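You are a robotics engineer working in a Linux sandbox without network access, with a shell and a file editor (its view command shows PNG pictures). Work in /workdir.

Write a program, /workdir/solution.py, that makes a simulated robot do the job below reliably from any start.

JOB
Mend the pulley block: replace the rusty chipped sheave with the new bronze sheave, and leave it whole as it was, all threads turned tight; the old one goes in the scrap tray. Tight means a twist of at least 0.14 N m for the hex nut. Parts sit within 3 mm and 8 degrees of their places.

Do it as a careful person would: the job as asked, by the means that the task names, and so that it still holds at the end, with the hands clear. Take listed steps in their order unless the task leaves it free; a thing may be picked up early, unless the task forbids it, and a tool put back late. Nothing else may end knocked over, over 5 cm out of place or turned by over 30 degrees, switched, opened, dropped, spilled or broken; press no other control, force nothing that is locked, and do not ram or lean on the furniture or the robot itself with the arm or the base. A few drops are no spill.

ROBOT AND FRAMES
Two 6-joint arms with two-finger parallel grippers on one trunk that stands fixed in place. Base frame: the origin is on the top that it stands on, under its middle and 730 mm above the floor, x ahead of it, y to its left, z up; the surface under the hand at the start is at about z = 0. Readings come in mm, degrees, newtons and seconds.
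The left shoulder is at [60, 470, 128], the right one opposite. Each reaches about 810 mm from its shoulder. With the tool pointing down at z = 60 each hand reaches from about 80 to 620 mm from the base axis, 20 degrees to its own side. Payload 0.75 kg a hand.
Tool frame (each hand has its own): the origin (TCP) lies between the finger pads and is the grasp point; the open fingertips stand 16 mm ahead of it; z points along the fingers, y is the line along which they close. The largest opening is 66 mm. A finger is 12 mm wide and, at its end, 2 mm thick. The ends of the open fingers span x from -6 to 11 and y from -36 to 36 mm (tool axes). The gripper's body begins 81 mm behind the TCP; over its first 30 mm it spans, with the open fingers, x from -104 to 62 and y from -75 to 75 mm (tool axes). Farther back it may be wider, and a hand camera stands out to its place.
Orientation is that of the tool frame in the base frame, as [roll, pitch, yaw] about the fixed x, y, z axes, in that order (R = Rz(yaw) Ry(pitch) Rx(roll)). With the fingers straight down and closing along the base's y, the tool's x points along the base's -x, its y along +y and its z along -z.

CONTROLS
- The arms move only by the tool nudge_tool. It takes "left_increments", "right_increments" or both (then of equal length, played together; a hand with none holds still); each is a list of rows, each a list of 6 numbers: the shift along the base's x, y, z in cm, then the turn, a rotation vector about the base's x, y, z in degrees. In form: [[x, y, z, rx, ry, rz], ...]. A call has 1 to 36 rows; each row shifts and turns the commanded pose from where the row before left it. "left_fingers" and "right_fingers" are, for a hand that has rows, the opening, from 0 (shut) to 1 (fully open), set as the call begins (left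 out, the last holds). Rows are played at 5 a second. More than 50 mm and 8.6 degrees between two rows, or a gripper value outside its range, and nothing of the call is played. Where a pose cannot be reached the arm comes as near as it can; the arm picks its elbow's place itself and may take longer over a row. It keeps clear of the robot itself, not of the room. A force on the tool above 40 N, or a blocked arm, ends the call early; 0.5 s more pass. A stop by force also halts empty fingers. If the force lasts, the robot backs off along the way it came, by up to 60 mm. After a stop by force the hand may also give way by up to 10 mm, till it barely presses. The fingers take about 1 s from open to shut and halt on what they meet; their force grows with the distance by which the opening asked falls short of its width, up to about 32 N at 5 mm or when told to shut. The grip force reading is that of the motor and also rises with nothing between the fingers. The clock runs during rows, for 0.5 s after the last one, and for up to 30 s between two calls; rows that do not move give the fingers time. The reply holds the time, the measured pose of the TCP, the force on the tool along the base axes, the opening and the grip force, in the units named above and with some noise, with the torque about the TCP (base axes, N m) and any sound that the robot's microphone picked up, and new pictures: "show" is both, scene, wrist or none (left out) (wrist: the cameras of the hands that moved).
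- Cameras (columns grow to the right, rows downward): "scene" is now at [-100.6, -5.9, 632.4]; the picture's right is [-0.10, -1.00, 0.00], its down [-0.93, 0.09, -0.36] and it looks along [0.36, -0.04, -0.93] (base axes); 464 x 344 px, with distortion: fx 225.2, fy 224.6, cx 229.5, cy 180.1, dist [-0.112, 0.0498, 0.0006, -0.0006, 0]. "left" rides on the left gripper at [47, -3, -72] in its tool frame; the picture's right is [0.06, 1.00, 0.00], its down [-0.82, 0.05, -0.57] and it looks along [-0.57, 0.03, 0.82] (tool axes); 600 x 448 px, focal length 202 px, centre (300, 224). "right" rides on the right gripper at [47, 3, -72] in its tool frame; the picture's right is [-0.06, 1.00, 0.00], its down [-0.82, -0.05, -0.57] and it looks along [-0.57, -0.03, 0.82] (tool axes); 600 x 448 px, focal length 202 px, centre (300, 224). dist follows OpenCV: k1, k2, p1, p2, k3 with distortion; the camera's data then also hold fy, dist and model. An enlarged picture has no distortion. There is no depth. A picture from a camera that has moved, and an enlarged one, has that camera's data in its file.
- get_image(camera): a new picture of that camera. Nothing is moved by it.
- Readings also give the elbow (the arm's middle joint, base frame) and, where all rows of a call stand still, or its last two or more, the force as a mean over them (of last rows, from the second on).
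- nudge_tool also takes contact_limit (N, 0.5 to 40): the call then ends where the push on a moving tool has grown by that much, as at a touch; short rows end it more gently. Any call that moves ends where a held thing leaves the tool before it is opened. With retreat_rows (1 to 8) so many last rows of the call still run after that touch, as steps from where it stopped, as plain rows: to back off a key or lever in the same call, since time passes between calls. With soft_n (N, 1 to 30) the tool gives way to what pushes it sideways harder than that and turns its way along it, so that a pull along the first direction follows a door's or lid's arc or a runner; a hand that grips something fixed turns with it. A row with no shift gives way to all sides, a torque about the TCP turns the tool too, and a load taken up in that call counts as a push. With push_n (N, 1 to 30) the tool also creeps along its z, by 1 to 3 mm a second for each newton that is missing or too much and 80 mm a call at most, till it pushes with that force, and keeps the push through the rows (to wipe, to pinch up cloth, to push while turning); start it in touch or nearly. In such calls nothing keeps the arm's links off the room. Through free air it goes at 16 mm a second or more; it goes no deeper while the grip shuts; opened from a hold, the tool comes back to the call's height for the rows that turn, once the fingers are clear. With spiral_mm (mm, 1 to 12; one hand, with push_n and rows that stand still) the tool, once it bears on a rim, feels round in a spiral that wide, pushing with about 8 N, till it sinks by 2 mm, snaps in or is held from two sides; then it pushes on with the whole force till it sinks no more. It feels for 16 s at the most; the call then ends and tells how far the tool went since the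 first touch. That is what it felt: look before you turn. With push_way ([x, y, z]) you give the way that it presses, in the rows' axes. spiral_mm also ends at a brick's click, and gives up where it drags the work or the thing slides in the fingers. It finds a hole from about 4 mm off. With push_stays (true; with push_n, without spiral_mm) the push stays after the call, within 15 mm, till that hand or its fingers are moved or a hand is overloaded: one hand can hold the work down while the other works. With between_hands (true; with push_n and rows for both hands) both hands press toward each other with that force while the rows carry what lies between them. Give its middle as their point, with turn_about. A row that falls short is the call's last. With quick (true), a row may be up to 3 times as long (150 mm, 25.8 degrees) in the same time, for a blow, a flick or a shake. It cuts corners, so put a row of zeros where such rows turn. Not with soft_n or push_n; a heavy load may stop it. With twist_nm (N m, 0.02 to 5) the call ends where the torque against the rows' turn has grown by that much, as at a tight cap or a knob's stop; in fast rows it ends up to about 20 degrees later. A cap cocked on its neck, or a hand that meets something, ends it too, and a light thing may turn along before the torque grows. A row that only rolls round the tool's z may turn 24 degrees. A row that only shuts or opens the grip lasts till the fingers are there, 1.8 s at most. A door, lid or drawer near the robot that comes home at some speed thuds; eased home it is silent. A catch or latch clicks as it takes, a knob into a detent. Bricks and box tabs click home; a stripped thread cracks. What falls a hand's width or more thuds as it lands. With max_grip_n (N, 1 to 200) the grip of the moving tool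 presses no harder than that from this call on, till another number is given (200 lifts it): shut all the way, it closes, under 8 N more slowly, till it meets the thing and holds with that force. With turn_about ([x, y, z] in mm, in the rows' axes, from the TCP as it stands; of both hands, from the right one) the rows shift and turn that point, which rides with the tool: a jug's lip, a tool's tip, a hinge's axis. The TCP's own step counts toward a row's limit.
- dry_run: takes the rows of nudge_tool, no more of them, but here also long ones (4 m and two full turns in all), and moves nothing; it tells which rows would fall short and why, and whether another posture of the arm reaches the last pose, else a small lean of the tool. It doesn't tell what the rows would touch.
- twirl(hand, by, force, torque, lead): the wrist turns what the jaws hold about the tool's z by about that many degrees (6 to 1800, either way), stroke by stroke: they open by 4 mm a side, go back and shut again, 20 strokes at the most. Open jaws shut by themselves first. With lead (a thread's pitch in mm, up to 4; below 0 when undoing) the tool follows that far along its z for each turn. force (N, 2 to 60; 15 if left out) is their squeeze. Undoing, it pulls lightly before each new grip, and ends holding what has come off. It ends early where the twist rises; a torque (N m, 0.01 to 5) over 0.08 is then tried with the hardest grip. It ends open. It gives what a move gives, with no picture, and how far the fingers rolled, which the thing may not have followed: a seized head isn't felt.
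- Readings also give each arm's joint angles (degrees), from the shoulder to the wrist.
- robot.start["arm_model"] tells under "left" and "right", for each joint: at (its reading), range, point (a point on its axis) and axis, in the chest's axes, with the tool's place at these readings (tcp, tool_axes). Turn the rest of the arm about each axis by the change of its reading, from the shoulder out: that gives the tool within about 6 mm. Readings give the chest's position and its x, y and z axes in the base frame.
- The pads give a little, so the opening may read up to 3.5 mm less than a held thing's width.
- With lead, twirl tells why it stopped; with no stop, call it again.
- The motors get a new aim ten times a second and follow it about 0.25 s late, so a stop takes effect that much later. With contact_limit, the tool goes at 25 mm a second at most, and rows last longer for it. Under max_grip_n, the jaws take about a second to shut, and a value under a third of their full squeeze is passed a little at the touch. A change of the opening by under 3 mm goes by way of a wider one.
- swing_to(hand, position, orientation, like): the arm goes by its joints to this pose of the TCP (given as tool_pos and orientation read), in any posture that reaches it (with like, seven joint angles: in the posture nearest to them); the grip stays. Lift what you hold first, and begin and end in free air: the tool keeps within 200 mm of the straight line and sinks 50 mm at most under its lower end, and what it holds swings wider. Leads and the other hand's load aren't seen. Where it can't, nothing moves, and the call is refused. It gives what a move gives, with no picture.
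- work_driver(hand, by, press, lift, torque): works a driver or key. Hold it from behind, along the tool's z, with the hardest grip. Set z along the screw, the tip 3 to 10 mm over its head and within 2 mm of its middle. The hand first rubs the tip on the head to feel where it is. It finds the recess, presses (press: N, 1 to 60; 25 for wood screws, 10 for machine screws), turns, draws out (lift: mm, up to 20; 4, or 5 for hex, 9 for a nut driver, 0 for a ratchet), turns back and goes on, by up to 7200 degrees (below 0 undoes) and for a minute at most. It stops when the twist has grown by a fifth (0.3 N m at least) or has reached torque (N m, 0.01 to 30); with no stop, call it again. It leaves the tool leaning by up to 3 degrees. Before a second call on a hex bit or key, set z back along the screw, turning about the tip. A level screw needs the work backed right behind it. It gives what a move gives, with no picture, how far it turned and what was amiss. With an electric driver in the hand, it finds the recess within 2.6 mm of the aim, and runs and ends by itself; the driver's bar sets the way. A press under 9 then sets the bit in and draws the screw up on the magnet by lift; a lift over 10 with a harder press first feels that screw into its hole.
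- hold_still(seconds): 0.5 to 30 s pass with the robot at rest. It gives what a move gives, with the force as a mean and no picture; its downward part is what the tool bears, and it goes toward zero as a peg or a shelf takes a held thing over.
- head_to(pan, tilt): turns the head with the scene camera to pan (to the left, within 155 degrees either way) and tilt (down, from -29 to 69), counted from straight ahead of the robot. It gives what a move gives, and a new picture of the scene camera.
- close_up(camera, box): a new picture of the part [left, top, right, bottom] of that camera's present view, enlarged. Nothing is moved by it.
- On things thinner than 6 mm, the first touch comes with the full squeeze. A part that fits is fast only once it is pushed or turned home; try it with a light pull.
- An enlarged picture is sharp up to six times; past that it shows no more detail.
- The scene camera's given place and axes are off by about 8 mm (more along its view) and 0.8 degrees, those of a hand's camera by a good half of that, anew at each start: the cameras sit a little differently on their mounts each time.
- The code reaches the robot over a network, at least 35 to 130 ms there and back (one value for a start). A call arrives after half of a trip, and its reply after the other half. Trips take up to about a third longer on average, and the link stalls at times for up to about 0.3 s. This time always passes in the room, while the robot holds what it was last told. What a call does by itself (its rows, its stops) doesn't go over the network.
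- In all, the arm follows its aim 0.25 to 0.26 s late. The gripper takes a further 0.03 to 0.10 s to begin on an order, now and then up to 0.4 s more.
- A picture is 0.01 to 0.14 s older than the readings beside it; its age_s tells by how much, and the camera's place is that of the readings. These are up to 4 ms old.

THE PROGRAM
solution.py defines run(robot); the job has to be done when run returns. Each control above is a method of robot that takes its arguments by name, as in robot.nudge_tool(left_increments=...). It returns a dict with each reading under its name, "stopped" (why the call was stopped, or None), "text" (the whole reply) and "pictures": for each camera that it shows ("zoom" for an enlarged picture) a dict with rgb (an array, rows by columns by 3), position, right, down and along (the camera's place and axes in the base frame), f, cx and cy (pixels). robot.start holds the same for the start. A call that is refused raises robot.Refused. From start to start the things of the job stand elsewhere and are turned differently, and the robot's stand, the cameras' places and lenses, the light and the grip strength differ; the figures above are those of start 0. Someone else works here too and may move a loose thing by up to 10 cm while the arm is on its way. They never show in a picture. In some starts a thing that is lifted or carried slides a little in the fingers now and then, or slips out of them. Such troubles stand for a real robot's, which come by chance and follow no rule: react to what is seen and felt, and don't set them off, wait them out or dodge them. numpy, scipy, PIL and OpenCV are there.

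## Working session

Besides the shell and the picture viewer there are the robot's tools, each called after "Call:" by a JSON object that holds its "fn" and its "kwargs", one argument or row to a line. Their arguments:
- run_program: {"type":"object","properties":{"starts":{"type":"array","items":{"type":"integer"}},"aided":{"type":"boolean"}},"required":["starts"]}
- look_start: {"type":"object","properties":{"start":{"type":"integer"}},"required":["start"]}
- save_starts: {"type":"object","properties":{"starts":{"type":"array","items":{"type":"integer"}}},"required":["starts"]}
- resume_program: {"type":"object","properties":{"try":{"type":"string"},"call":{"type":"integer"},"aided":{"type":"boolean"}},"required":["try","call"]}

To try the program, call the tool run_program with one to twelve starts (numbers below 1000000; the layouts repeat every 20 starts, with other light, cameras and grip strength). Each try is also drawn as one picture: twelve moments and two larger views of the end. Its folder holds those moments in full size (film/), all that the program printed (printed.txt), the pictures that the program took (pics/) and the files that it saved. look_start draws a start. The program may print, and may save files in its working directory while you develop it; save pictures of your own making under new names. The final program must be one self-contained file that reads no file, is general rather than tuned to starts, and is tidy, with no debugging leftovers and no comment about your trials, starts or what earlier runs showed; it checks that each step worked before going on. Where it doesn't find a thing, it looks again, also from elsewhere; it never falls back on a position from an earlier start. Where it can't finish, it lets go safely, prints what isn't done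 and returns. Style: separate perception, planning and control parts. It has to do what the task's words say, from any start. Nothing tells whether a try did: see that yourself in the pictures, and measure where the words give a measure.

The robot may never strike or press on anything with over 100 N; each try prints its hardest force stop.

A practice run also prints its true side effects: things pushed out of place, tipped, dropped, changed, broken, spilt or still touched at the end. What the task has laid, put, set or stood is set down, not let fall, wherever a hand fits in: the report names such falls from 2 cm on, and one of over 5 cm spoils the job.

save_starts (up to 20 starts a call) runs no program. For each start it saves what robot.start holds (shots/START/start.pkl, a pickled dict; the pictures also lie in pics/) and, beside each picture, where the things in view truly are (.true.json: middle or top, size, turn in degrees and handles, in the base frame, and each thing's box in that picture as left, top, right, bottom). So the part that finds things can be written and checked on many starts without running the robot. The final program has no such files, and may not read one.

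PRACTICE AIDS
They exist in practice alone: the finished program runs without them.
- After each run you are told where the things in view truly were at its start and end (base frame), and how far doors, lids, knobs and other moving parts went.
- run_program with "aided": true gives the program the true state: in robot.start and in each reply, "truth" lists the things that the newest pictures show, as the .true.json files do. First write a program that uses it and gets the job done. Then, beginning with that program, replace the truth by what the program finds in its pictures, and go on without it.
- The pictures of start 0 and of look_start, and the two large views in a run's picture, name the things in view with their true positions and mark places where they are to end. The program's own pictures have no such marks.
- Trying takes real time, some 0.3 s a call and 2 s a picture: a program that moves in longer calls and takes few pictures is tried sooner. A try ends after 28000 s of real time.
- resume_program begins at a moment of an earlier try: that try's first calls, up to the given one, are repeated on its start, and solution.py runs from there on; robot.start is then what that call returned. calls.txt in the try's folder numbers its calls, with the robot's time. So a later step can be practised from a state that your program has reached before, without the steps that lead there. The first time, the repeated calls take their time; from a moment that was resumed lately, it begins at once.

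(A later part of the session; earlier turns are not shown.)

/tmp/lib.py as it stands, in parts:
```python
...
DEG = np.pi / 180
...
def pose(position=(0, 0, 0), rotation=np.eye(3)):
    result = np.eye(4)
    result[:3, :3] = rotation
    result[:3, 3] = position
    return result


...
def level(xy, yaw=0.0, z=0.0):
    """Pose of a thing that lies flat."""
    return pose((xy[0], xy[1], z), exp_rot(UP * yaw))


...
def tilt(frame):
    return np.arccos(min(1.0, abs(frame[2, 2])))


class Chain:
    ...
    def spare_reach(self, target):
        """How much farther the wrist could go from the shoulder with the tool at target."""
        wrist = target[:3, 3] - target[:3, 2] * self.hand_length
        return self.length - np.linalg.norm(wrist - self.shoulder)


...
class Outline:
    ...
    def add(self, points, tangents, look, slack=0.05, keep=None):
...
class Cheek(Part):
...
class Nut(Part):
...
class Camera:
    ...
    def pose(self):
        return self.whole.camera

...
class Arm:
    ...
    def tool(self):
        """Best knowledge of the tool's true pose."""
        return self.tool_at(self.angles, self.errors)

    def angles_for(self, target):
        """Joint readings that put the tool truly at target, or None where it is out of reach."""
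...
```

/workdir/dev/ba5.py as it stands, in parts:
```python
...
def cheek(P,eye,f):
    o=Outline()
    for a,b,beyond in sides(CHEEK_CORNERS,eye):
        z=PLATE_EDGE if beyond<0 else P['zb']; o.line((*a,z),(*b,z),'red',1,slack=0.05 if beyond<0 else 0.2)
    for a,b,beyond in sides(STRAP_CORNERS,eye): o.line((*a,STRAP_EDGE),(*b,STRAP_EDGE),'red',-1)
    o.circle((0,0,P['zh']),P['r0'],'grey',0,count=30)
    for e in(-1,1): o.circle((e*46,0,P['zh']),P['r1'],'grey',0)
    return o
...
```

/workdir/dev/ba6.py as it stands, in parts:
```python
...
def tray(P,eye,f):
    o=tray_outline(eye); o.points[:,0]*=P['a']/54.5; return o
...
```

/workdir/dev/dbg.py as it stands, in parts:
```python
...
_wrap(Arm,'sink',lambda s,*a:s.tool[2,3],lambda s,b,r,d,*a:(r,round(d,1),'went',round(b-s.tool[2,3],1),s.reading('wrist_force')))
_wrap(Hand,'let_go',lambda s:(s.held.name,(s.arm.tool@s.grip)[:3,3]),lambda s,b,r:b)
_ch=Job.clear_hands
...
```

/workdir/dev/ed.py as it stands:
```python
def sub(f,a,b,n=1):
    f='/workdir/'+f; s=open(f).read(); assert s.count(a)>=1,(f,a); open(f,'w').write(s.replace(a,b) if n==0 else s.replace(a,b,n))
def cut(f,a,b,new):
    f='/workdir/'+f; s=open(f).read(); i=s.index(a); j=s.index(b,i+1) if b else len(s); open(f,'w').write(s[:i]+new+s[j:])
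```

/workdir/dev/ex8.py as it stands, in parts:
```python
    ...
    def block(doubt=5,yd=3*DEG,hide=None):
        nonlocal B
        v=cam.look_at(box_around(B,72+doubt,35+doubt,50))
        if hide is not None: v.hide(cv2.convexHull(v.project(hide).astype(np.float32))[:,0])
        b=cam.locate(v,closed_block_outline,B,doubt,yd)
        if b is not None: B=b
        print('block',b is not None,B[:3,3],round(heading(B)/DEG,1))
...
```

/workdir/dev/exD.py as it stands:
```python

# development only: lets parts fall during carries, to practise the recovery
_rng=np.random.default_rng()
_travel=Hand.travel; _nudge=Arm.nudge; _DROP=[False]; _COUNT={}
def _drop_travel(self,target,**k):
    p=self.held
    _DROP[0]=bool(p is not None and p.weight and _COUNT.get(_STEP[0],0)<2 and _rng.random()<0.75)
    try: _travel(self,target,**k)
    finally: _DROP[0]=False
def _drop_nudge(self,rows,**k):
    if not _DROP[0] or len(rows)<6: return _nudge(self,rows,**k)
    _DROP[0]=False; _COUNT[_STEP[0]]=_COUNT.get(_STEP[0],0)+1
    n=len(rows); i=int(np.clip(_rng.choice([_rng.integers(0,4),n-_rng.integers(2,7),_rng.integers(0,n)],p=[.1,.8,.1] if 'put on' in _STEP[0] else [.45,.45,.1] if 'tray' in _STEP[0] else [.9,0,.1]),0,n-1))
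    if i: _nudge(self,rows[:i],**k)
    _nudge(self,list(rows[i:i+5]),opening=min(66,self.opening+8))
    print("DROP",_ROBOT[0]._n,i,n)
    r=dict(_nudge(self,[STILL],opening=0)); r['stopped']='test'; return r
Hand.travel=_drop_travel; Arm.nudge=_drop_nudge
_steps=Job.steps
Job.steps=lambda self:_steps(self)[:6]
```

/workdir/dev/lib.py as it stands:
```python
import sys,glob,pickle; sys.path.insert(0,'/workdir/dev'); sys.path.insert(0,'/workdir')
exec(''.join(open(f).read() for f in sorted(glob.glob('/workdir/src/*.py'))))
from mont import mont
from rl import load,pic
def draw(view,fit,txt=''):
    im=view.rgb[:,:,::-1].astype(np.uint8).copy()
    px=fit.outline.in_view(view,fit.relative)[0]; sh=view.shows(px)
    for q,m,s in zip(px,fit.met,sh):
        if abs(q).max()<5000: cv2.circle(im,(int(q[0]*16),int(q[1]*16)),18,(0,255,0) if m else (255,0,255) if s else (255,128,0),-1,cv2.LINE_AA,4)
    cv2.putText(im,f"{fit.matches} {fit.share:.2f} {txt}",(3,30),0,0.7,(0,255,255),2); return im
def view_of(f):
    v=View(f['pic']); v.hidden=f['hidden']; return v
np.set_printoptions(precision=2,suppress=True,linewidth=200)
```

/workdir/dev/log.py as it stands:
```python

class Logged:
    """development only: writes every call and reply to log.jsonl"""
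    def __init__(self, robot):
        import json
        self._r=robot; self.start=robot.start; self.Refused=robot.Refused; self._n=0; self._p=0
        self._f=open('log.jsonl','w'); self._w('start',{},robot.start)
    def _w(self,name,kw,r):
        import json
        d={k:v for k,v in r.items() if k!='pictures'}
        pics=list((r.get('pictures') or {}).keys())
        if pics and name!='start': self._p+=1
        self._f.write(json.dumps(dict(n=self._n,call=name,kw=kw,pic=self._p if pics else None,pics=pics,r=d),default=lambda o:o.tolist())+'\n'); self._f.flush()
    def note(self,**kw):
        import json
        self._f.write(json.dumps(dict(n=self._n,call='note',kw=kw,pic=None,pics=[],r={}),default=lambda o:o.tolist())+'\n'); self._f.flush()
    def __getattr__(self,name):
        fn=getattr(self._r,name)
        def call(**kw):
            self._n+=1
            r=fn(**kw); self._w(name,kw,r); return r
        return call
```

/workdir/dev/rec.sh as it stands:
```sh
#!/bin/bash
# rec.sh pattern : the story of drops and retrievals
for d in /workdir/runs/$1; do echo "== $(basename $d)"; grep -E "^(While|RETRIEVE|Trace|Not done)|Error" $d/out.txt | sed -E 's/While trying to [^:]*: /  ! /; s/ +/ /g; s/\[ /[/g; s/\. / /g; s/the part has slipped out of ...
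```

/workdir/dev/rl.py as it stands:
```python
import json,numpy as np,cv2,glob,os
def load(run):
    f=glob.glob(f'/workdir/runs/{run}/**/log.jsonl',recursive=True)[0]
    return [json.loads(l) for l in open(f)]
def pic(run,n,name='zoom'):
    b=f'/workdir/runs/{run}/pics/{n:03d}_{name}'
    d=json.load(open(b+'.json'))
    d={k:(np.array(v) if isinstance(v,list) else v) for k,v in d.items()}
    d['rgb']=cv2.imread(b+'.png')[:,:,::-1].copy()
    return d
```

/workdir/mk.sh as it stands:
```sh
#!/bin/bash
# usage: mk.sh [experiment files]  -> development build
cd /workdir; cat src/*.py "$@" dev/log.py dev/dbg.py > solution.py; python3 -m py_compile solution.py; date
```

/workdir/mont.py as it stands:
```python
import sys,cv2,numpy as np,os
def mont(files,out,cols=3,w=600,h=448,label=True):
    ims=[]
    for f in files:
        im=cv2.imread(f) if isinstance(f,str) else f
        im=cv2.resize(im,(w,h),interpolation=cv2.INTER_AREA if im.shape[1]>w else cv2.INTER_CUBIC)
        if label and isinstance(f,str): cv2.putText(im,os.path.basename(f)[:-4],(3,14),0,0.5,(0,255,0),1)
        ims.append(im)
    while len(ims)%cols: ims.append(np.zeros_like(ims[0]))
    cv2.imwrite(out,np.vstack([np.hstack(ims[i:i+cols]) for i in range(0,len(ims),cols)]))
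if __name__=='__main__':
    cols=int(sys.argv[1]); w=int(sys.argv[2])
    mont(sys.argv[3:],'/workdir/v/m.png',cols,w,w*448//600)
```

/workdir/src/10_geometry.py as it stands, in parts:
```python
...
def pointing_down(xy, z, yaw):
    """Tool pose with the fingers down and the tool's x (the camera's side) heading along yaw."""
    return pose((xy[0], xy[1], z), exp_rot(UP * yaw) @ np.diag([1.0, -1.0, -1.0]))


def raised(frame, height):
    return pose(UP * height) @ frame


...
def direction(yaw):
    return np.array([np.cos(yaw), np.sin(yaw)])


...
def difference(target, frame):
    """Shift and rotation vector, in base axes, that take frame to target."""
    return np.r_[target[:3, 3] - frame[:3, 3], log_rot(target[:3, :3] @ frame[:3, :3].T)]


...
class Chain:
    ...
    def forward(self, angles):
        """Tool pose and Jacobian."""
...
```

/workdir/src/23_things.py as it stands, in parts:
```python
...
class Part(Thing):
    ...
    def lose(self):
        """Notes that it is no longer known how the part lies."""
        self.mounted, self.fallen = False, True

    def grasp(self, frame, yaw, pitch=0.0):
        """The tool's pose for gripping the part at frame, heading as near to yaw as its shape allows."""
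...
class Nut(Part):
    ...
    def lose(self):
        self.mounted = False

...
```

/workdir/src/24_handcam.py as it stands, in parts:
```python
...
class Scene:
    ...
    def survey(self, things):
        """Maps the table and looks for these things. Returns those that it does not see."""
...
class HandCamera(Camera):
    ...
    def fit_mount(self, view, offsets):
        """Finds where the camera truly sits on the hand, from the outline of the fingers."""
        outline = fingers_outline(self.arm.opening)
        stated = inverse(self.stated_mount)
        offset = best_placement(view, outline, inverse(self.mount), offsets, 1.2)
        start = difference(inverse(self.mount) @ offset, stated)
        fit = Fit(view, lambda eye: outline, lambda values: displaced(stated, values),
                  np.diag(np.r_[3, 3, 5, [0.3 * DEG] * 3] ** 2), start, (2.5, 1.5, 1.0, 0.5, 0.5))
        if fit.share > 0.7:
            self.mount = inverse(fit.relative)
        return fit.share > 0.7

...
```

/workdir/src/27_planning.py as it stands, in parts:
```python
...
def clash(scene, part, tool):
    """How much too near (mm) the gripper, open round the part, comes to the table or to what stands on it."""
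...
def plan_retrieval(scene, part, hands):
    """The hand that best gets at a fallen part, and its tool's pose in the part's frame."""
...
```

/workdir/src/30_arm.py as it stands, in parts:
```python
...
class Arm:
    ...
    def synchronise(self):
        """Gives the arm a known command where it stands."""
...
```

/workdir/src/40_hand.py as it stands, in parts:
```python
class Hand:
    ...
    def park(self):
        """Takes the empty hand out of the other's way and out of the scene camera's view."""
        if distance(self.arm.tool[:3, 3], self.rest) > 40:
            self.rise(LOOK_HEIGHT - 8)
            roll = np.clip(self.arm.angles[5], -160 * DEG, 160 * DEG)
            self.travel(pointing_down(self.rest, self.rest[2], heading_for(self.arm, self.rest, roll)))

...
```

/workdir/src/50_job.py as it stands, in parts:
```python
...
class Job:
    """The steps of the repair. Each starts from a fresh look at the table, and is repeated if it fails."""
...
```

```bash
cd /workdir && PYTHONPATH=$PYTHONPATH:dev python3 - <<'E'
from ed import *
sub('dev/dbg.py',"lambda s:(s.held.name,(s.arm.tool@s.grip)[:3,3]),lambda s,b,r:b)","lambda s,*a:(s.held.name,(s.arm.tool@s.grip)[:3,3],*a),lambda s,b,r,*a:b)")
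E
cat > /tmp/t10.py <<'E'
import sys; sys.path.insert(0,'/workdir/dev')
from lib import *
import os,time
F=pickle.load(open('/tmp/tilt.pkl','rb'))
done=set()
for f in F:
    if f['cam']!='scene' or f['run'] in done: continue
    done.add(f['run']); run=f['run']; L=load(run); nums=sorted({int(os.path.basename(x).split('_')[0]) for x in glob.glob(f'/workdir/runs/{run}/pics/*.png')})
    st=dict(L[0]['r']); st['pictures']={p:pic(run,0,p) for p in L[0]['pics']}
    head=[e for e in L if e['call']=='head_to' and e['n']<f['n']][-1]
    class R:
        start=st; Refused=ValueError
        def head_to(**k): return dict(pictures=dict(scene=pic(run,nums[head['pic']],'scene')))
        def close_up(**k): print('   close',k); return dict(pictures=dict(zoom=f['pic']))
    j=Job(R); s=j.scene; T={t['name']:t for t in st['truth']}
    s.block.pose=level(T['upper cheek']['centre'],T['upper cheek']['yaw']*DEG); s.tray.pose=level(T['scrap top'].get('centre') or T['scrap top']['top'],T['scrap top']['yaw']*DEG)
    part=s.cheek if 'cheek' in f['t']['name'] else s.old
    s.cheek.mounted=False; part.pose=s.block.pose; part.lose(); t0=time.time()
    print(run,s.survey([part]),part.pose[:3,3],f['t']['centre'],tilt(part.pose)/DEG,time.time()-t0)
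    hand,g=plan_retrieval(s,part,j.hands); tool=part.pose@g
    print('  ',hand.arm.side,'pitch',tilt(g)/DEG,'tool',tilt(tool)/DEG,'clash',clash(s,part,tool),'spare',hand.arm.spare_reach(tool),hand.arm.angles_for(tool)/DEG,time.time()-t0)
print(Cheek().grasp(level((10,20),.3),3.0), Nut('a',1).grasp(level((10,20),.3,5),1.0))
E
python3 /tmp/t10.py; ./mk.sh dev/exD.py
```

```text
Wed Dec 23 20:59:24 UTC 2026Traceback (most recent call last):
  File "/tmp/t10.py", line 16, in <module>
    s.block.pose=level(T['upper cheek']['centre'],T['upper cheek']['yaw']*DEG); s.tray.pose=level(T['scrap top'].get('centre') or T['scrap top']['top'],T['scrap top']['yaw']*DEG)
                                                                                                  ~^^^^^^^^^^^^^
KeyError: 'scrap top'
```

```bash
cd /workdir && sed -i "s/T\['scrap top'\].get('centre') or T\['scrap top'\]\['top'\],T\['scrap top'\]/T['scrap tray']['centre'],T['scrap tray']/" /tmp/t10.py && python3 /tmp/t10.py
```

```text
   close {'camera': 'scene', 'box': [213, 168, 290, 240]}
   close {'camera': 'scene', 'box': [214, 141, 286, 206]}
016_start17 [] [269.27 -70.86   4.22] [259.0, -71.0, 10.0] 5.326540204818899 18.95361876487732
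   right pitch 0.0 tool 5.326540204818899 clash 0.0 spare 146.11064414491318 [ 59.88  26.38  92.47   6.01  60.37 -23.91] 19.087286233901978
   close {'camera': 'scene', 'box': [199, 136, 290, 218]}
021_start39 [] [228.28 -59.47  13.23] [235.0, -56.0, 19.0] 26.586238640687434 6.039893865585327
   right pitch 0.0 tool 26.586238640687434 clash 0.0 spare 221.0513423026547 [ 77.93  16.27 112.36 -33.53  38.64 -16.59] 6.1121907234191895
   close {'camera': 'scene', 'box': [224, 136, 284, 196]}
021_start41 [] [285.08 -84.13  13.42] [276.0, -71.0, 21.0] 28.099566923207 0.30130577087402344
   right pitch 10.99999999999996 tool 20.26042199628351 clash 0.0 spare 112.02796492725093 [ 68.03  33.24  81.99 -17.53  76.57   2.11] 0.714003324508667
   close {'camera': 'scene', 'box': [216, 112, 286, 173]}
021_start42 [] [404.47 -78.31   3.74] [395.0, -76.0, 10.0] 5.793485101585153 6.009099721908569
   right pitch 0.0 tool 5.793485101585153 clash 0.0 spare 73.78101672427454 [46.08 40.   68.35  6.12 71.58 18.8 ] 6.128461122512817
   close {'camera': 'scene', 'box': [274, 157, 334, 217]}
021_start44 [] [ 205.59 -255.58   13.12] [186.0, -250.0, 26.0] 27.97598702508729 0.2848343849182129
   right pitch 1.2074182697257333e-06 tool 27.975987025087317 clash 0.6831526230302174 spare 387.41377577834686 [ 33.66  -9.34 148.97  44.65  38.62  26.86] 2.7296721935272217
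   close {'camera': 'scene', 'box': [213, 114, 279, 174]}
   close {'camera': 'scene', 'box': [222, 117, 288, 177]}
   close {'camera': 'scene', 'box': [203, 115, 270, 175]}
   close {'camera': 'scene', 'box': [230, 120, 297, 180]}
021_start48 [] [ 346.66 -161.29   12.28] [348.0, -157.0, 17.0] 24.451813292178784 35.43041276931763
   right pitch 0.0 tool 24.451813292178784 clash 0.0 spare 186.76887277196766 [ 59.71  21.18 103.66 -29.31  57.66  15.13] 35.617390632629395
[[-0.96 -0.3   0.   12.87]
 [-0.3   0.96  0.   20.89]
 [ 0.    0.   -1.   22.6 ]
 [ 0.    0.    0.    1.  ]] [[ 0.22  0.98  0.   10.  ]
 [ 0.98 -0.22  0.   20.  ]
 [ 0.    0.   -1.   24.1 ]
 [ 0.    0.    0.    1.  ]]
```

Call:
{"fn": "run_program", "kwargs": {
  "starts": [39,41,42,44,48,17],
  "aided": true
}}

```text
start 39: the program ran to its end; ended at 804 s after 502 calls; force stops 0; side effects: none; picture: runs/023_start39/film.png
truly, at the start (base frame, mm): hook block middle [308.0, -54.0, 26.0], turned -51.0 degrees; new bronze sheave middle [95.0, 61.0, 10.0], turned -60.0 degrees; upper cheek middle [277.0, -18.0, 35.0], turned -51.0 degrees; hex nut middle [248.0, 18.0, 44.0], turned -51.0 degrees; hex nut middle [306.0, -54.0, 44.0], turned -51.0 degrees; rusty chipped sheave middle [277.0, -18.0, 17.0], turned -51.0 degrees; scrap top [281.0, -298.0, 4.0], turned -106.0 degrees; spanner middle [301.0, 91.0, 4.0], turned -1.0 degrees; pulley block leaflet middle [579.0, -14.0, 133.0], turned -79.0 degrees; scrap tray middle [281.0, -298.0, 13.0], turned -106.0 degrees
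truly, at the end (base frame, mm): hook block middle [309.0, -54.0, 26.0], turned -51.0 degrees; new bronze sheave middle [278.0, -19.0, 17.0], turned -17.0 degrees; upper cheek middle [278.0, -20.0, 35.0], turned -51.0 degrees; hex nut middle [168.0, -17.0, 3.0], turned 156.0 degrees; hex nut middle [248.0, -117.0, 3.0], turned 175.0 degrees; rusty chipped sheave middle [279.0, -298.0, 14.0], turned -62.0 degrees; scrap top [281.0, -298.0, 4.0], turned -106.0 degrees; scrap tray middle [281.0, -298.0, 13.0], turned -106.0 degrees; spanner middle [301.0, 91.0, 4.0], turned -1.0 degrees; hank of rope middle [670.0, 380.0, 44.0], turned -78.0 degrees
heek: the part has slipped out of the left hand.
While trying to put on the upper cheek: the part has slipped out of the left hand.
The pulley block is mended.

start 41: the program ran to its end; ended at 901 s after 557 calls; force stops 0; side effects: none; picture: runs/023_start41/film.png
truly, at the start (base frame, mm): hook block middle [324.0, -54.0, 26.0], turned -117.0 degrees; new bronze sheave middle [199.0, 251.0, 10.0], turned 140.0 degrees; upper cheek middle [344.0, -12.0, 35.0], turned -117.0 degrees; hex nut middle [365.0, 29.0, 44.0], turned -117.0 degrees; hex nut middle [323.0, -53.0, 44.0], turned -117.0 degrees; rusty chipped sheave middle [344.0, -12.0, 17.0], turned -117.0 degrees; scrap top [115.0, -251.0, 4.0], turned -52.0 degrees; spanner middle [301.0, 147.0, 4.0], turned 0.0 degrees; pulley block leaflet middle [610.0, -56.0, 133.0], turned -98.0 degrees; scrap tray middle [115.0, -251.0, 13.0], turned -52.0 degrees
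truly, at the end (base frame, mm): hook block middle [324.0, -54.0, 26.0], turned -117.0 degrees; new bronze sheave middle [343.0, -12.0, 17.0], turned 25.0 degrees; upper cheek middle [344.0, -12.0, 35.0], turned -117.0 degrees; hex nut middle [285.0, 79.0, 3.0], turned 119.0 degrees; hex nut middle [231.0, -7.0, 3.0], turned 128.0 degrees; rusty chipped sheave middle [127.0, -237.0, 14.0], turned -110.0 degrees; scrap top [115.0, -251.0, 4.0], turned -52.0 degrees; scrap tray middle [115.0, -251.0, 13.0], turned -52.0 degrees; spanner middle [301.0, 146.0, 4.0], turned 0.0 degrees; hank of rope middle [670.0, 380.0, 44.0], turned -78.0 degrees
ek: the part has slipped out of the right hand.
While trying to put on the upper cheek: the part has slipped out of the right hand.
The pulley block is mended.

start 42: the program ran to its end; ended at 836 s after 525 calls; force stops 0; side effects: none; picture: runs/023_start42/film.png
truly, at the start (base frame, mm): hook block middle [328.0, -68.0, 26.0], turned -128.0 degrees; new bronze sheave middle [105.0, 302.0, 10.0], turned -116.0 degrees; upper cheek middle [355.0, -30.0, 35.0], turned -128.0 degrees; hex nut middle [383.0, 7.0, 44.0], turned -128.0 degrees; hex nut middle [326.0, -66.0, 44.0], turned -128.0 degrees; rusty chipped sheave middle [355.0, -30.0, 17.0], turned -128.0 degrees; scrap top [211.0, -271.0, 4.0], turned -104.0 degrees; spanner middle [261.0, 132.0, 4.0], turned 35.0 degrees; scrap tray middle [211.0, -271.0, 13.0], turned -104.0 degrees; pulley block leaflet middle [611.0, -107.0, 133.0], turned -108.0 degrees
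truly, at the end (base frame, mm): hook block middle [328.0, -66.0, 26.0], turned -126.0 degrees; new bronze sheave middle [354.0, -27.0, 17.0], turned -138.0 degrees; upper cheek middle [354.0, -27.0, 35.0], turned -126.0 degrees; hex nut middle [308.0, 49.0, 3.0], turned 53.0 degrees; hex nut middle [255.0, -13.0, 3.0], turned 117.0 degrees; rusty chipped sheave middle [209.0, -273.0, 14.0], turned -149.0 degrees; scrap top [211.0, -271.0, 4.0], turned -104.0 degrees; scrap tray middle [211.0, -271.0, 13.0], turned -104.0 degrees; spanner middle [261.0, 132.0, 4.0], turned 35.0 degrees; hank of rope middle [670.0, 380.0, 44.0], turned -78.0 degrees; pulley block leaflet middle [611.0, -107.0, 133.0], turned -108.0 degrees
ek: the part has slipped out of the right hand.
While trying to put on the upper cheek: the part has slipped out of the right hand.
The pulley block is mended.

start 44: the program ran to its end; ended at 2182 s after 509 calls; force stops 0; side effects: none; picture: runs/023_start44/film.png
truly, at the start (base frame, mm): hook block middle [223.0, -68.0, 26.0], turned -54.0 degrees; new bronze sheave middle [196.0, 257.0, 10.0], turned -131.0 degrees; upper cheek middle [195.0, -31.0, 35.0], turned -54.0 degrees; scrap top [194.0, -282.0, 4.0], turned -74.0 degrees; pulley block leaflet middle [489.0, 10.0, 133.0], turned -92.0 degrees; spanner middle [262.0, 127.0, 4.0], turned 7.0 degrees; scrap tray middle [194.0, -282.0, 13.0], turned -74.0 degrees
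truly, at the end (base frame, mm): hook block middle [223.0, -67.0, 26.0], turned -54.0 degrees; new bronze sheave middle [196.0, 257.0, 10.0], turned -131.0 degrees; upper cheek middle [213.0, -89.0, 28.0], turned -34.0 degrees; hex nut middle [89.0, -122.0, 3.0], turned -166.0 degrees; hex nut middle [153.0, -114.0, 3.0], turned -176.0 degrees; rusty chipped sheave middle [195.0, -31.0, 17.0], turned -54.0 degrees; scrap top [194.0, -282.0, 4.0], turned -74.0 degrees; scrap tray middle [194.0, -282.0, 13.0], turned -74.0 degrees; spanner middle [262.0, 127.0, 4.0], turned 7.0 degrees; hank of rope middle [670.0, 380.0, 44.0], turned -78.0 degrees; pulley block leaflet middle [489.0, 10.0, 133.0], turned -92.0 degrees
pper cheek is nowhere to be seen.
Not done: take off the upper cheek; put the rusty sheave in the scrap tray; put on the bronze sheave; put on the upper cheek.

start 48: the program ran to its end; ended at 675 s after 452 calls; force stops 0; side effects: none; picture: runs/023_start48/film.png
truly, at the start (base frame, mm): hook block middle [406.0, -119.0, 26.0], turned -99.0 degrees; new bronze sheave middle [301.0, 128.0, 10.0], turned -165.0 degrees; upper cheek middle [411.0, -72.0, 35.0], turned -99.0 degrees; hex nut middle [404.0, -118.0, 44.0], turned -99.0 degrees; rusty chipped sheave middle [411.0, -72.0, 17.0], turned -99.0 degrees; scrap top [184.0, -128.0, 4.0], turned -84.0 degrees; spanner middle [221.0, 39.0, 4.0], turned -5.0 degrees; scrap tray middle [184.0, -128.0, 13.0], turned -84.0 degrees; pulley block leaflet middle [631.0, -243.0, 133.0], turned -76.0 degrees
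truly, at the end (base frame, mm): hook block middle [406.0, -119.0, 26.0], turned -98.0 degrees; new bronze sheave middle [411.0, -72.0, 17.0], turned -179.0 degrees; upper cheek middle [410.0, -72.0, 35.0], turned -98.0 degrees; hex nut middle [319.0, -116.0, 3.0], turned 103.0 degrees; rusty chipped sheave middle [181.0, -128.0, 14.0], turned -39.0 degrees; scrap top [184.0, -128.0, 4.0], turned -84.0 degrees; scrap tray middle [184.0, -128.0, 13.0], turned -84.0 degrees; pulley block leaflet middle [631.0, -243.0, 133.0], turned -76.0 degrees; spanner middle [221.0, 39.0, 4.0], turned -4.0 degrees
ave: the part has slipped out of the left hand.
While trying to put on the upper cheek: the part has slipped out of the right hand.
The pulley block is mended.

start 17: the program ran to its end; ended at 434 s after 270 calls; force stops 0; side effects: none; picture: runs/023_start17/film.png
truly, at the start (base frame, mm): hook block middle [147.0, -119.0, 26.0], turned -98.0 degrees; new bronze sheave middle [218.0, 246.0, 10.0], turned 88.0 degrees; upper cheek middle [152.0, -73.0, 35.0], turned -98.0 degrees; rusty chipped sheave middle [152.0, -73.0, 17.0], turned -98.0 degrees; scrap top [304.0, -258.0, 4.0], turned -94.0 degrees; spanner middle [415.0, 25.0, 4.0], turned -16.0 degrees; scrap tray middle [304.0, -258.0, 13.0], turned -94.0 degrees; pulley block leaflet middle [686.0, -100.0, 133.0], turned -90.0 degrees
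truly, at the end (base frame, mm): hook block middle [148.0, -119.0, 26.0], turned -99.0 degrees; new bronze sheave middle [218.0, 246.0, 10.0], turned 88.0 degrees; upper cheek middle [318.0, -86.0, 6.0], turned -99.0 degrees; rusty chipped sheave middle [77.0, -41.0, 10.0], turned -105.0 degrees; scrap top [304.0, -258.0, 4.0], turned -94.0 degrees; scrap tray middle [304.0, -258.0, 13.0], turned -94.0 degrees; spanner middle [415.0, 25.0, 4.0], turned -16.0 degrees
ve in the scrap tray: the right arm was stopped on its way.
Not done: put the rusty sheave in the scrap tray; put on the bronze sheave; put on the upper cheek.
```

```bash
cd /workdir && dev/rec.sh '023*'
```

```text
== 023_start17
 (slip)
[184] right rusty sheave at [167 -73 1.] tilt 3 pitch 0 tool 3 clash 0 spare 194 awk 0.1 cal True OK (slip)
[208] right rusty sheave at [89 -40 2.] tilt 4 pitch 0 tool 4 clash 0 spare 179 awk 0.6 cal True
 ! the right arm was stopped on its way.
[216] right rusty sheave at [89 -41 1.] tilt 2 pitch 0 tool 2 clash 0 spare 172 awk 0.0 cal True
 ! the right arm was stopped on its way.
[228] right rusty sheave at [89 -41 1.] tilt 2 pitch 0 tool 2 clash 0 spare 173 awk 0.0 cal True
 ! the right arm was stopped on its way.
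[240] right rusty sheave at [88 -41 1.] tilt 2 pitch 0 tool 2 clash 0 spare 174 awk 0.0 cal True
 ! the right arm was stopped on its way.
[252] right rusty sheave at [89 -41 1.] tilt 2 pitch 0 tool 2 clash 0 spare 172 awk 0.0 cal True
 ! the right arm was stopped on its way.
[264] right rusty sheave at [90 -40 2.] tilt 5 pitch 0 tool 5 clash 0 spare 180 awk 0.6 cal True
 ! the right arm was stopped on its way.
Not done: put the rusty sheave in the scrap tray; put on the bronze sheave; put on the upper cheek.
== 023_start39
 (slip)
[184] left upper cheek at [218 -67 4.] tilt 5 pitch 0 tool 5 clash 0 spare 55 awk 0.4 cal True OK (slip)
[210] left upper cheek at [214 -48 5.] tilt 8 pitch 0 tool 8 clash 0 spare 61 awk 0.2 cal True OK
      2  ! the left arm was stopped on its way.
[291] right bronze sheave at [84 58 1.] tilt 2 pitch 0 tool 2 clash 0 spare 57 awk 0.1 cal True OK (slip)
[315] right bronze sheave at [138 -103 1.] tilt 1 pitch 0 tool 1 clash 0 spare 211 awk 0.0 cal True OK (slip)
[338] right bronze sheave at [140 -119 1.] tilt 1 pitch 0 tool 1 clash 0 spare 226 awk 0.0 cal True OK (slip)
[410] left upper cheek at [326 16 1.] tilt 1 pitch 0 tool 1 clash 0 spare 72 awk 0.1 cal True (slip)
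[426] left upper cheek at [325 15 1.] tilt 1 pitch 0 tool 1 clash 0 spare 74 awk 0.1 cal True OK (slip)
[448] left upper cheek at [307 105 6.] tilt 6 pitch 0 tool 6 clash 0 spare 170 awk 0.0 cal True OK
== 023_start41
 (slip)
[195] right upper cheek at [296 -1 4.] tilt 7 pitch 0 tool 7 clash 2 spare 61 awk 0.0 cal True OK (slip)
[219] right upper cheek at [282 -2 20.] tilt 5 pitch 0 tool 5 clash 0 spare 59 awk 0.1 cal True OK (slip)
[266] right rusty sheave at [269 5 1.] tilt 2 pitch 0 tool 2 clash 0 spare 75 awk 0.0 cal True OK (slip) (slip)
[336] left bronze sheave at [329 41 4.] tilt 8 pitch 0 tool 8 clash 0 spare 118 awk 0.2 cal True OK (slip)
[361] left bronze sheave at [326 158 4.] tilt 9 pitch 0 tool 9 clash 0 spare 207 awk 0.9 cal True OK (slip)
[447] right upper cheek at [254 26 22.] tilt 1 pitch 0 tool 1 clash 0 spare 52 awk 0.2 cal True OK (slip)
[469] right upper cheek at [182 38 1.] tilt 2 pitch 0 tool 2 clash 0 spare 66 awk 0.4 cal True OK (slip)
[489] right upper cheek at [192 -9 0.] tilt 1 pitch 0 tool 1 clash 0 spare 107 awk 0.3 cal True OK (slip)
[510] right upper cheek at [227 -102 16.] tilt 0 pitch 0 tool 0 clash 0 spare 178 awk 0.2 cal True OK
== 023_start42
 (slip)
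[198] right upper cheek at [301 -15 5.] tilt 10 pitch 11 tool 15 clash 5 spare 62 awk 0.3 cal True OK (slip)
[223] right upper cheek at [253 -24 6.] tilt 9 pitch 0 tool 9 clash 0 spare 132 awk 0.2 cal True OK (slip)
[299] left bronze sheave at [139 115 1.] tilt 2 pitch 0 tool 2 clash 0 spare 218 awk 0.1 cal True
 ! the bronze sheave has slipped in the fingers. (slip)
[321] left bronze sheave at [207 201 1.] tilt 1 pitch 0 tool 1 clash 0 spare 282 awk 0.1 cal True OK (slip)
[342] left bronze sheave at [146 149 1.] tilt 1 pitch 0 tool 1 clash 0 spare 254 awk 0.1 cal True OK (slip)
[435] right upper cheek at [400 -81 4.] tilt 7 pitch 0 tool 7 clash 0 spare 90 awk 0.1 cal True OK (slip)
[478] right upper cheek at [416 -64 1.] tilt 0 pitch 0 tool 0 clash 0 spare 61 awk 0.1 cal True OK
== 023_start44
 (slip)
[165] right upper cheek at [213 -41 20.] tilt 3 pitch 0 tool 3 clash 9 spare 131 awk 0.9 cal True OK (slip)
      2  ! the upper cheek is nowhere to be seen.
[295] right upper cheek at [226 -87 27.] tilt 65 pitch 0 tool 65 clash 17 spare 375 awk 1.8 cal True (slip)
      3  ! the upper cheek is nowhere to be seen.
Not done: take off the upper cheek; put the rusty sheave in the scrap tray; put on the bronze sheave; put on the upper cheek.
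== 023_start48
 (slip)
[182] right upper cheek at [341 -87 6.] tilt 10 pitch 0 tool 10 clash 1 spare 143 awk 1.0 cal True OK (slip)
[204] right upper cheek at [351 -99 1.] tilt 1 pitch 0 tool 1 clash 1 spare 113 awk 0.6 cal True OK (slip)
[291] left bronze sheave at [234 47 4.] tilt 8 pitch 0 tool 8 clash 0 spare 170 awk 0.5 cal True OK (slip)
[313] left bronze sheave at [192 117 1.] tilt 1 pitch 0 tool 1 clash 0 spare 220 awk 0.1 cal True OK (slip)
[404] right upper cheek at [345 -90 4.] tilt 7 pitch 0 tool 7 clash 0 spare 95 awk 0.5 cal True OK
```

```bash
cd /workdir && f(){ sed -E 's/ +/ /g; s/\[ /[/g; s/ \]/]/g; s/(\.[0-9]{2})[0-9]+/\1/g; s/_outline//' | grep -v "\] fit" | cut -c1-220; }; grep -A12 "RETRIEVE \[208" runs/023_start17/out.txt | f; echo; grep -A22 "RETRIEVE \[216" runs/023_start17/out.txt | f; echo; grep -B9 -m1 "left arm was stopped" runs/023_start39/out.txt | f; echo;  grep -B12 -A5 -m1 "slipped in the" runs/023_start42/out.txt | f; grep -h "stopped\|out of reach" runs/0{1[6-9],2}*/out.txt | grep -v "left the tool\|twist\|^While\|torque" | sed -E 's/.*t=[0-9.]+: //; s/row [0-9]+//; s/[0-9.]+/N/g' | cut -c1-150 | sort | uniq -c
```

```text
RETRIEVE [208] right rusty sheave at [89. -40. 2.] tilt 4 pitch 0 tool 4 clash 0 spare 179 awk 0.6 cal True
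 [209] r move to [87.8 -42.2 125.9] err [1.6 0.2 1.1] [0.1 -0.1 0.1] F [0.4 -4.8 -1.8] w 66.0 
 [210] r move to [87.8 -42.2 105.9] err [0.5 2.5 -0.6] [-0.1 0.1 -0.2] F [1.3 8. 1.8] w 66.0 
 [211] look rusty sheave at [90.9 -38.8] 0.2 moved [1.4 1.2] -0.1 tool z 105.3 tilt 4.3 dz -6.8 dlean [-1.5 -0.6]
 [212] nudge_tool t=339.8: right hand out of reach, approached as far as the arm can: row 4 (row 4: the arm would meet the robot's body; short by 9.0 mm and 0.0 degrees)
 [213] r move to [88.8 -39.1 59.1] err [-0.4 -0.4 20.3] [0.7 0.1 -0.] F [-0.1 1.6 -0.3] w 66.0 STOP
While trying to put the rusty sheave in the scrap tray: the right arm was stopped on its way.
 [214] r move to [300. -390. 220.] err [-2.2 0.8 -0.2] [-0. 0. 0.2] F [-4.5 -1.5 -5.] w 66.0 
STEP put the rusty sheave in the scrap tray 344.7

RETRIEVE [216] right rusty sheave at [89. -41. 1.] tilt 2 pitch 0 tool 2 clash 0 spare 172 awk 0.0 cal True
 [217] r move to [89.3 -40.2 124.7] err [2.3 -0.6 0.7] [-0.2 -0.1 -0.4] F [0.4 -7.9 -2.4] w 66.0 
 [218] r move to [89.3 -40.2 104.7] err [-0.3 0.3 0.2] [0.1 0.1 -0.2] F [-1.1 1. -0.4] w 66.0 
 [219] look rusty sheave at [88.5 -38.] -0.0 moved [-0.2 2.8] -0.0 tool z 104.9 tilt 1.9 dz -5.4 dlean [2.3 -0.6]
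 [220] nudge_tool t=354.8: right hand out of reach, approached as far as the arm can: row 5 (row 5: the arm would meet the robot's body; short by 11.0 mm and 1.0 degrees)
 [221] r move to [88.4 -39.9 59.3] err [1.1 0.4 11.7] [-0.7 0. -0.1] F [-0.1 -2. -1.5] w 66.0 STOP
While trying to put the rusty sheave in the scrap tray: the right arm was stopped on its way.
 [224] r move to [89.5 -39.2 80.] err [-0. -0.3 -2.2] [-0.3 0. 0.] F [-0.8 3.3 -0.1] w 66.0 
 [225] r move to [89.5 -39.5 80.] err [0. 0.5 0.2] [-0.1 0. -0.] F [0.2 4.3 -0.4] w 66.0 
 [226] r move to [300. -390. 220.] err [-0.3 0.6 -1.3] [-0. 0.1 0.5] F [-0.9 0. -1.6] w 66.0 
STEP put the rusty sheave in the scrap tray 363.9

 [265] survey [('pulley block', (269.0, -23.0, -52)), ('bronze sheave', (85.0, 59.0, 1))] missing []
 [266] l move to [84.9 58.6 88.] err [-0.5 1.9 2.2] [0.1 0.1 0.2] F [-1.2 6.3 -2.5] w 65.7 
 [267] look bronze sheave at [85.5 53.9] 1.4 moved [0.6 -4.8] -0.0 tool z 90.4 tilt 0.2
 [268] l move to [85. 56.1 43.] err [-0.3 -0.1 -0.6] [0.1 0.1 -0.3] F [-0.5 2.3 -0.7] w 65.7 
 [269] look bronze sheave at [83.4 59.2] 1.4 moved [-1.6 0.6] -0.0 tool z 41.9 tilt 0.3
 [270] nudge_tool t=438.8: left hand out of reach, approached as far as the arm can: row 5 (row 5: the arm would meet the robot's body; short by 4.0 mm and 0.0 degrees)
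 [271] l move to [83.4 56.7 18.8] err [0.5 -1.4 6.3] [0.2 -0. -0.2] F [-1.5 4.8 0.] w 65.7 STOP
While trying to put on the bronze sheave: the left arm was stopped on its way.

 [305] look bronze sheave at [138.7 117.9] 0.2 moved [-0. 0.5] -0.0 tool z 43.5 tilt 0.9 dz 0.5 dlean [-0.2 -0.6]
 [306] l move to [138.8 115.4 19.9] err [-0.6 -0.8 -0.5] [-0.1 0. -0.2] F [1.5 -3.6 1.4] w 66.1 
 [307] look bronze sheave at [138.7 117.7] 0.2 moved [0. -0.2] -0.0 tool z 19.4 tilt 0.1 dz 0.1 dlean [-0.1 -0.2]
 [309] l move to [138.6 115. 59.2] err [0.2 -0.5 -0.2] [-0.1 0. -0.1] F [2. -5.8 -3.] w 55.1 
 [310] l move to [138.8 115. 59.2] err [0.1 0.5 0.] [0.1 0. -0.1] F [-1.2 2.2 -4.9] w 55.1 
 [311] grip bronze sheave [2.6 0. 19.2] lean [0.1 -0.2] changed [0. 0. 0.] [0. 0. 0.]
While trying to put on the bronze sheave: the bronze sheave has slipped in the fingers.
DROP 313 6 8
While trying to put on the bronze sheave: the part has slipped out of the left hand.
 [318] l move to [208.3 197.6 80.] err [-0.9 1.4 -0.8] [0.1 0. -0.] F [-0.7 3.9 -2.6] w 29.9 
 [318] let_go bronze sheave [207.31 200.23 42.03] False
 [319] l move to [300. 390. 220.] err [-0.5 0.8 1.9] [-0.2 -0.4 0.1] F [-3.1 0.2 -3.9] w 29.9 
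      2 left hand out of reach, approached as far as the arm can:  (row N: the arm would meet the robot's body; short by N mm and N degrees)
      6 right hand out of reach, approached as far as the arm can:  (row N: the arm would meet the robot's body; short by N mm and N degrees)
```

```bash
cd /workdir && cat > dev/exM.py <<'E'

def run(robot):
    import re
    j=Job(robot); arm=j.hands[1].arm
    for h in j.hands: h.arm.synchronise()
    j.park()
    def dry(frames):
        fr=[arm.chain.forward(arm.command)[0]]+frames
        rows=[(difference(b,a)/np.r_[[10.]*3,[DEG]*3]).tolist() for a,b in zip(fr,fr[1:])]
        return robot.dry_run(right_increments=rows)
    first=True
    for z in 19,45,62:
      for az in -70,-25,30:
        for r in 70,85,100,115,130:
            xy=r*direction(az*DEG); s=''
            for rel in range(0,360,30):
                t=pointing_down(xy,z,(az+180+rel)*DEG)   # rel 0: camera side toward the mast
                if arm.angles_for(t) is None: s+='?'; continue
                q=arm.angles_for(t); mid=arm.chain.forward(np.r_[arm.command[:5],(q[5]+arm.command[5])/2])[0]; m2=arm.chain.forward(np.r_[arm.command[:5],q[5]])[0]
                rep=dry([mid,m2,pose((60,0,120))@t,raised(t,80),t]); bad='body' in rep['text']
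                if first or (bad and r==85 and z==19 and az==-25 and rel==90): print({k:v for k,v in rep.items() if k!='truth'}); first=False
                s+='X' if bad else '.'
            print('MAP',z,az,r,s)
E
./mk.sh dev/exM.py; ls runs/023_start42/fit_311* ; ls runs/023_start44/fit_29[5-9]* runs/023_start44/fit_30* | tail -22; grep -A16 "RETRIEVE \[295" runs/023_start44/out.txt | sed -E 's/ +/ /g' | cut -c1-170
```

```text
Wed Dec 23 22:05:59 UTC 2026
runs/023_start42/fit_311_202.jpg
runs/023_start42/fit_311_203.jpg
runs/023_start42/fit_311_204.jpg
runs/023_start44/fit_295_1309.jpg
runs/023_start44/fit_295_1310.jpg
runs/023_start44/fit_295_1311.jpg
runs/023_start44/fit_295_1312.jpg
runs/023_start44/fit_295_1313.jpg
runs/023_start44/fit_295_1314.jpg
runs/023_start44/fit_295_1315.jpg
runs/023_start44/fit_295_1316.jpg
runs/023_start44/fit_295_1317.jpg
runs/023_start44/fit_295_1318.jpg
runs/023_start44/fit_295_1319.jpg
runs/023_start44/fit_295_1320.jpg
runs/023_start44/fit_295_1321.jpg
runs/023_start44/fit_295_1322.jpg
runs/023_start44/fit_295_1323.jpg
runs/023_start44/fit_295_1324.jpg
runs/023_start44/fit_300_1325.jpg
runs/023_start44/fit_300_1326.jpg
runs/023_start44/fit_303_1327.jpg
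runs/023_start44/fit_303_1328.jpg
runs/023_start44/fit_305_1329.jpg
runs/023_start44/fit_305_1330.jpg
RETRIEVE [295] right upper cheek at [226. -87. 27.] tilt 65 pitch 0 tool 65 clash 17 spare 375 awk 1.8 cal True
 [297] r move to [ 188.7 -141.6 111.8] err [-0.2 -0.4 -1. ] [-0.1 0.2 -0.2] F [-1.1 -5. -3.2] w 65.9 
 [299] r move to [ 188.7 -141.6 91.8] err [-0.4 1.9 1.3] [ 0.1 0.5 -0. ] F [-0.6 -1. -0.5] w 65.9 
 [300] fit cheek_outline n=264 share=0.74
 [300] fit cheek_outline n=259 share=0.72
 [300] look upper cheek at [226.2 -85.7] -38.2 moved [0.3 1.4] -1.4 tool z 93.1 tilt 65.2 dz 2.5 dlean [ 0.5 -0.3]
 [301] r move to [ 190.3 -136. 56.6] err [0.2 1.5 0.1] [0.2 0.2 0. ] F [-0.6 0.2 0.9] w 40.0 
 [302] r move to [ 208.2 -113.4 43.7] err [-0.5 -1.3 -1.9] [-0.3 0.1 -0. ] F [ 0.1 0.1 -3.3] w 40.0 
 [303] fit cheek_outline n=227 share=0.74
 [303] fit cheek_outline n=228 share=0.74
 [303] look upper cheek at [225.6 -85.7] -37.6 moved [-0.6 0.1] 0.6 tool z 41.8 tilt 65.7 dz -0.4 dlean [-0.9 1. ]
 [304] r move to [ 215. -104.4 38.7] err [ 0.3 -0.4 -0.5] [-0. -0.1 -0.1] F [-1.5 -0.3 -1. ] w 40.0 
 [305] fit cheek_outline n=222 share=0.74
 [305] fit cheek_outline n=223 share=0.75
 [305] look upper cheek at [225.9 -85.6] -37.8 moved [0.3 0. ] -0.2 tool z 38.1 tilt 64.7 dz -0.1 dlean [ 0. -0.1]
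 [307] r move to [ 215.4 -104.5 73.8] err [-0.1 1.3 0.6] [0.2 0.3 0.1] F [ 0.2 2.5 -7.1] w 23.7 
 [309] nudge_tool t=991.0: stopped in row 13 (right hand): the held thing left the tool
```

Call:
{"fn": "run_program", "kwargs": {
  "starts": [17],
  "aided": true
}}

```text
start 17: the program ran to its end; ended at 54 s after 526 calls; force stops 0; side effects: none; picture: runs/024_start17/film.png
truly, at the start (base frame, mm): hook block middle [147.0, -119.0, 26.0], turned -98.0 degrees; new bronze sheave middle [218.0, 246.0, 10.0], turned 88.0 degrees; upper cheek middle [152.0, -73.0, 35.0], turned -98.0 degrees; rusty chipped sheave middle [152.0, -73.0, 17.0], turned -98.0 degrees; scrap top [304.0, -258.0, 4.0], turned -94.0 degrees; spanner middle [415.0, 25.0, 4.0], turned -16.0 degrees; scrap tray middle [304.0, -258.0, 13.0], turned -94.0 degrees; pulley block leaflet middle [686.0, -100.0, 133.0], turned -90.0 degrees
truly, at the end (base frame, mm): hook block middle [147.0, -119.0, 26.0], turned -98.0 degrees; new bronze sheave middle [218.0, 246.0, 10.0], turned 88.0 degrees; upper cheek middle [152.0, -73.0, 35.0], turned -98.0 degrees; scrap top [304.0, -258.0, 4.0], turned -94.0 degrees; scrap tray middle [304.0, -258.0, 13.0], turned -94.0 degrees; spanner middle [415.0, 25.0, 4.0], turned -16.0 degrees
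```

```bash
cd /workdir; grep -v "^   " runs/024_start17/out.txt | cut -c1-900
```

```text
{'stopped': None, 'text': "right hand would fall short: row 5 (row 5: the arm would meet the robot's body; short by 50.0 mm and 0.0 degrees; no clear posture reaches the last pose from here; it does with the tool turned by [6.0, 14.0, 0.0] degrees about the base axes)", 'right hand would fall short': "row 5 (row 5: the arm would meet the robot's body; short by 50.0 mm and 0.0 degrees; no clear posture reaches the last pose from here; it does with the tool turned by [6.0, 14.0, 0.0] degrees about the base axes)", 'pictures': {}}
MAP 19 -70 70 XXXXXXXXXXXX
MAP 19 -70 85 ..XXX.XXXXX.
MAP 19 -70 100 ..XXX.XXXXX.
MAP 19 -70 115 ......X.....
MAP 19 -70 130 ............
MAP 19 -25 70 XXXXXXXXXX?X
{'stopped': None, 'text': "right hand would fall short: row 5 (row 5: the arm would meet the robot's body; short by 46.0 mm and 0.0 degrees; no clear posture reaches the last pose from here)", 'right hand would fall short': "row 5 (row 5: the arm would meet the robot's body; short by 46.0 mm and 0.0 degrees; no clear posture reaches the last pose from here)", 'pictures': {}}
MAP 19 -25 85 X.XXX.X.XX..
MAP 19 -25 100 ..XXX.X.XXX.
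MAP 19 -25 115 ......X.....
MAP 19 -25 130 ............
MAP 19 30 70 XXXXXXXX?XXX
MAP 19 30 85 X.XXXXX.?XX.
MAP 19 30 100 ..XXX.X.?XX.
MAP 19 30 115 ......X.?...
MAP 19 30 130 ........?...
MAP 45 -70 70 XXXXXXXXXXXX
MAP 45 -70 85 ..XXX.XXXXX.
MAP 45 -70 100 ......XX....
MAP 45 -70 115 ......X.....
MAP 45 -70 130 ............
MAP 45 -25 70 XXXXXXXXXX?X
MAP 45 -25 85 ..XXX.X.XX..
MAP 45 -25 100 ......X.....
MAP 45 -25 115 ............
MAP 45 -25 130 ............
MAP 45 30 70 XXXXXXXX?XXX
MAP 45 30 85 ..XXXXX.?XX.
MAP 45 30 100 ......X.?...
MAP 45 30 115 ......X.?...
MAP 45 30 130 ........?...
MAP 62 -70 70 XXXXX.XXXXX.
MAP 62 -70 85 ..XXX.XXXXX.
MAP 62 -70 100 ......XX....
MAP 62 -70 115 ......X.....
MAP 62 -70 130 ............
MAP 62 -25 70 ..XXX.XXXX?.
MAP 62 -25 85 ..XXX.X.XX..
MAP 62 -25 100 ......X.....
MAP 62 -25 115 ............
MAP 62 -25 130 ............
MAP 62 30 70 ..XXXXX.?XX.
MAP 62 30 85 ..XX.XX.?XX.
MAP 62 30 100 ......X.?...
MAP 62 30 115 ........?...
MAP 62 30 130 ........?...
cpu 4.3
```

```bash
cd /workdir && grep "\[311\]" runs/023_start42/out.txt; grep -A24 "RETRIEVE \[295" runs/023_start44/out.txt | tail -9 | sed -E 's/ +/ /g' | cut -c1-170; python3 - <<'E'
import sys; sys.path.insert(0,'/workdir/dev')
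from rl import *
last=None
for e in load('023_start44'):
    for t in e['r'].get('truth') or []:
        if t['name']=='upper cheek' and t!=last and e['n']>180: print(e['n'],t['centre'],t['yaw'],t['tilt']); last=t
E
python3 mont.py 4 400 runs/023_start42/fit_311_20[24].jpg runs/023_start42/fit_307* $(ls runs/023_start44/fit_295*|head -1) runs/023_start44/fit_305_1329.jpg $(ls runs/023_start44/fit_31[6-9]*|head -1) runs/023_start44/film/11*
```

```text
   [311] fit sheave_outline n=21 share=0.19
   [311] fit sheave_outline n=31 share=0.30
   [311] fit sheave_outline n=28 share=0.26
   [311] grip bronze sheave [ 2.6  0.  19.2] lean [ 0.1 -0.2] changed [0. 0. 0.] [0. 0. 0.]
 [309] nudge_tool t=991.0: stopped in row 13 (right hand): the held thing left the tool
While trying to take off the upper cheek: the part has slipped out of the right hand.
 [312] let_go upper cheek [227.16 -87.19 63.53] False
 [313] r move to [ 300. -390. 220.] err [-2.5 -1.4 1.6] [0. 0.1 0.3] F [-0.5 0.7 -0.1] w 30.1 
STEP take off the upper cheek 997.0
 [315] fit cheek_outline n=110 share=0.30
 [315] fit cheek_outline n=121 share=0.33
 [315] fit cheek_outline n=141 share=0.39
 [315] fit cheek_outline n=122 share=0.33
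181 [207.0, -83.0, 29.0] -38.0 65
307 [207.0, -81.0, 65.0] -37.0 65
308 [213.0, -85.0, 65.0] 51.0 22
309 [213.0, -89.0, 28.0] -34.0 62
```

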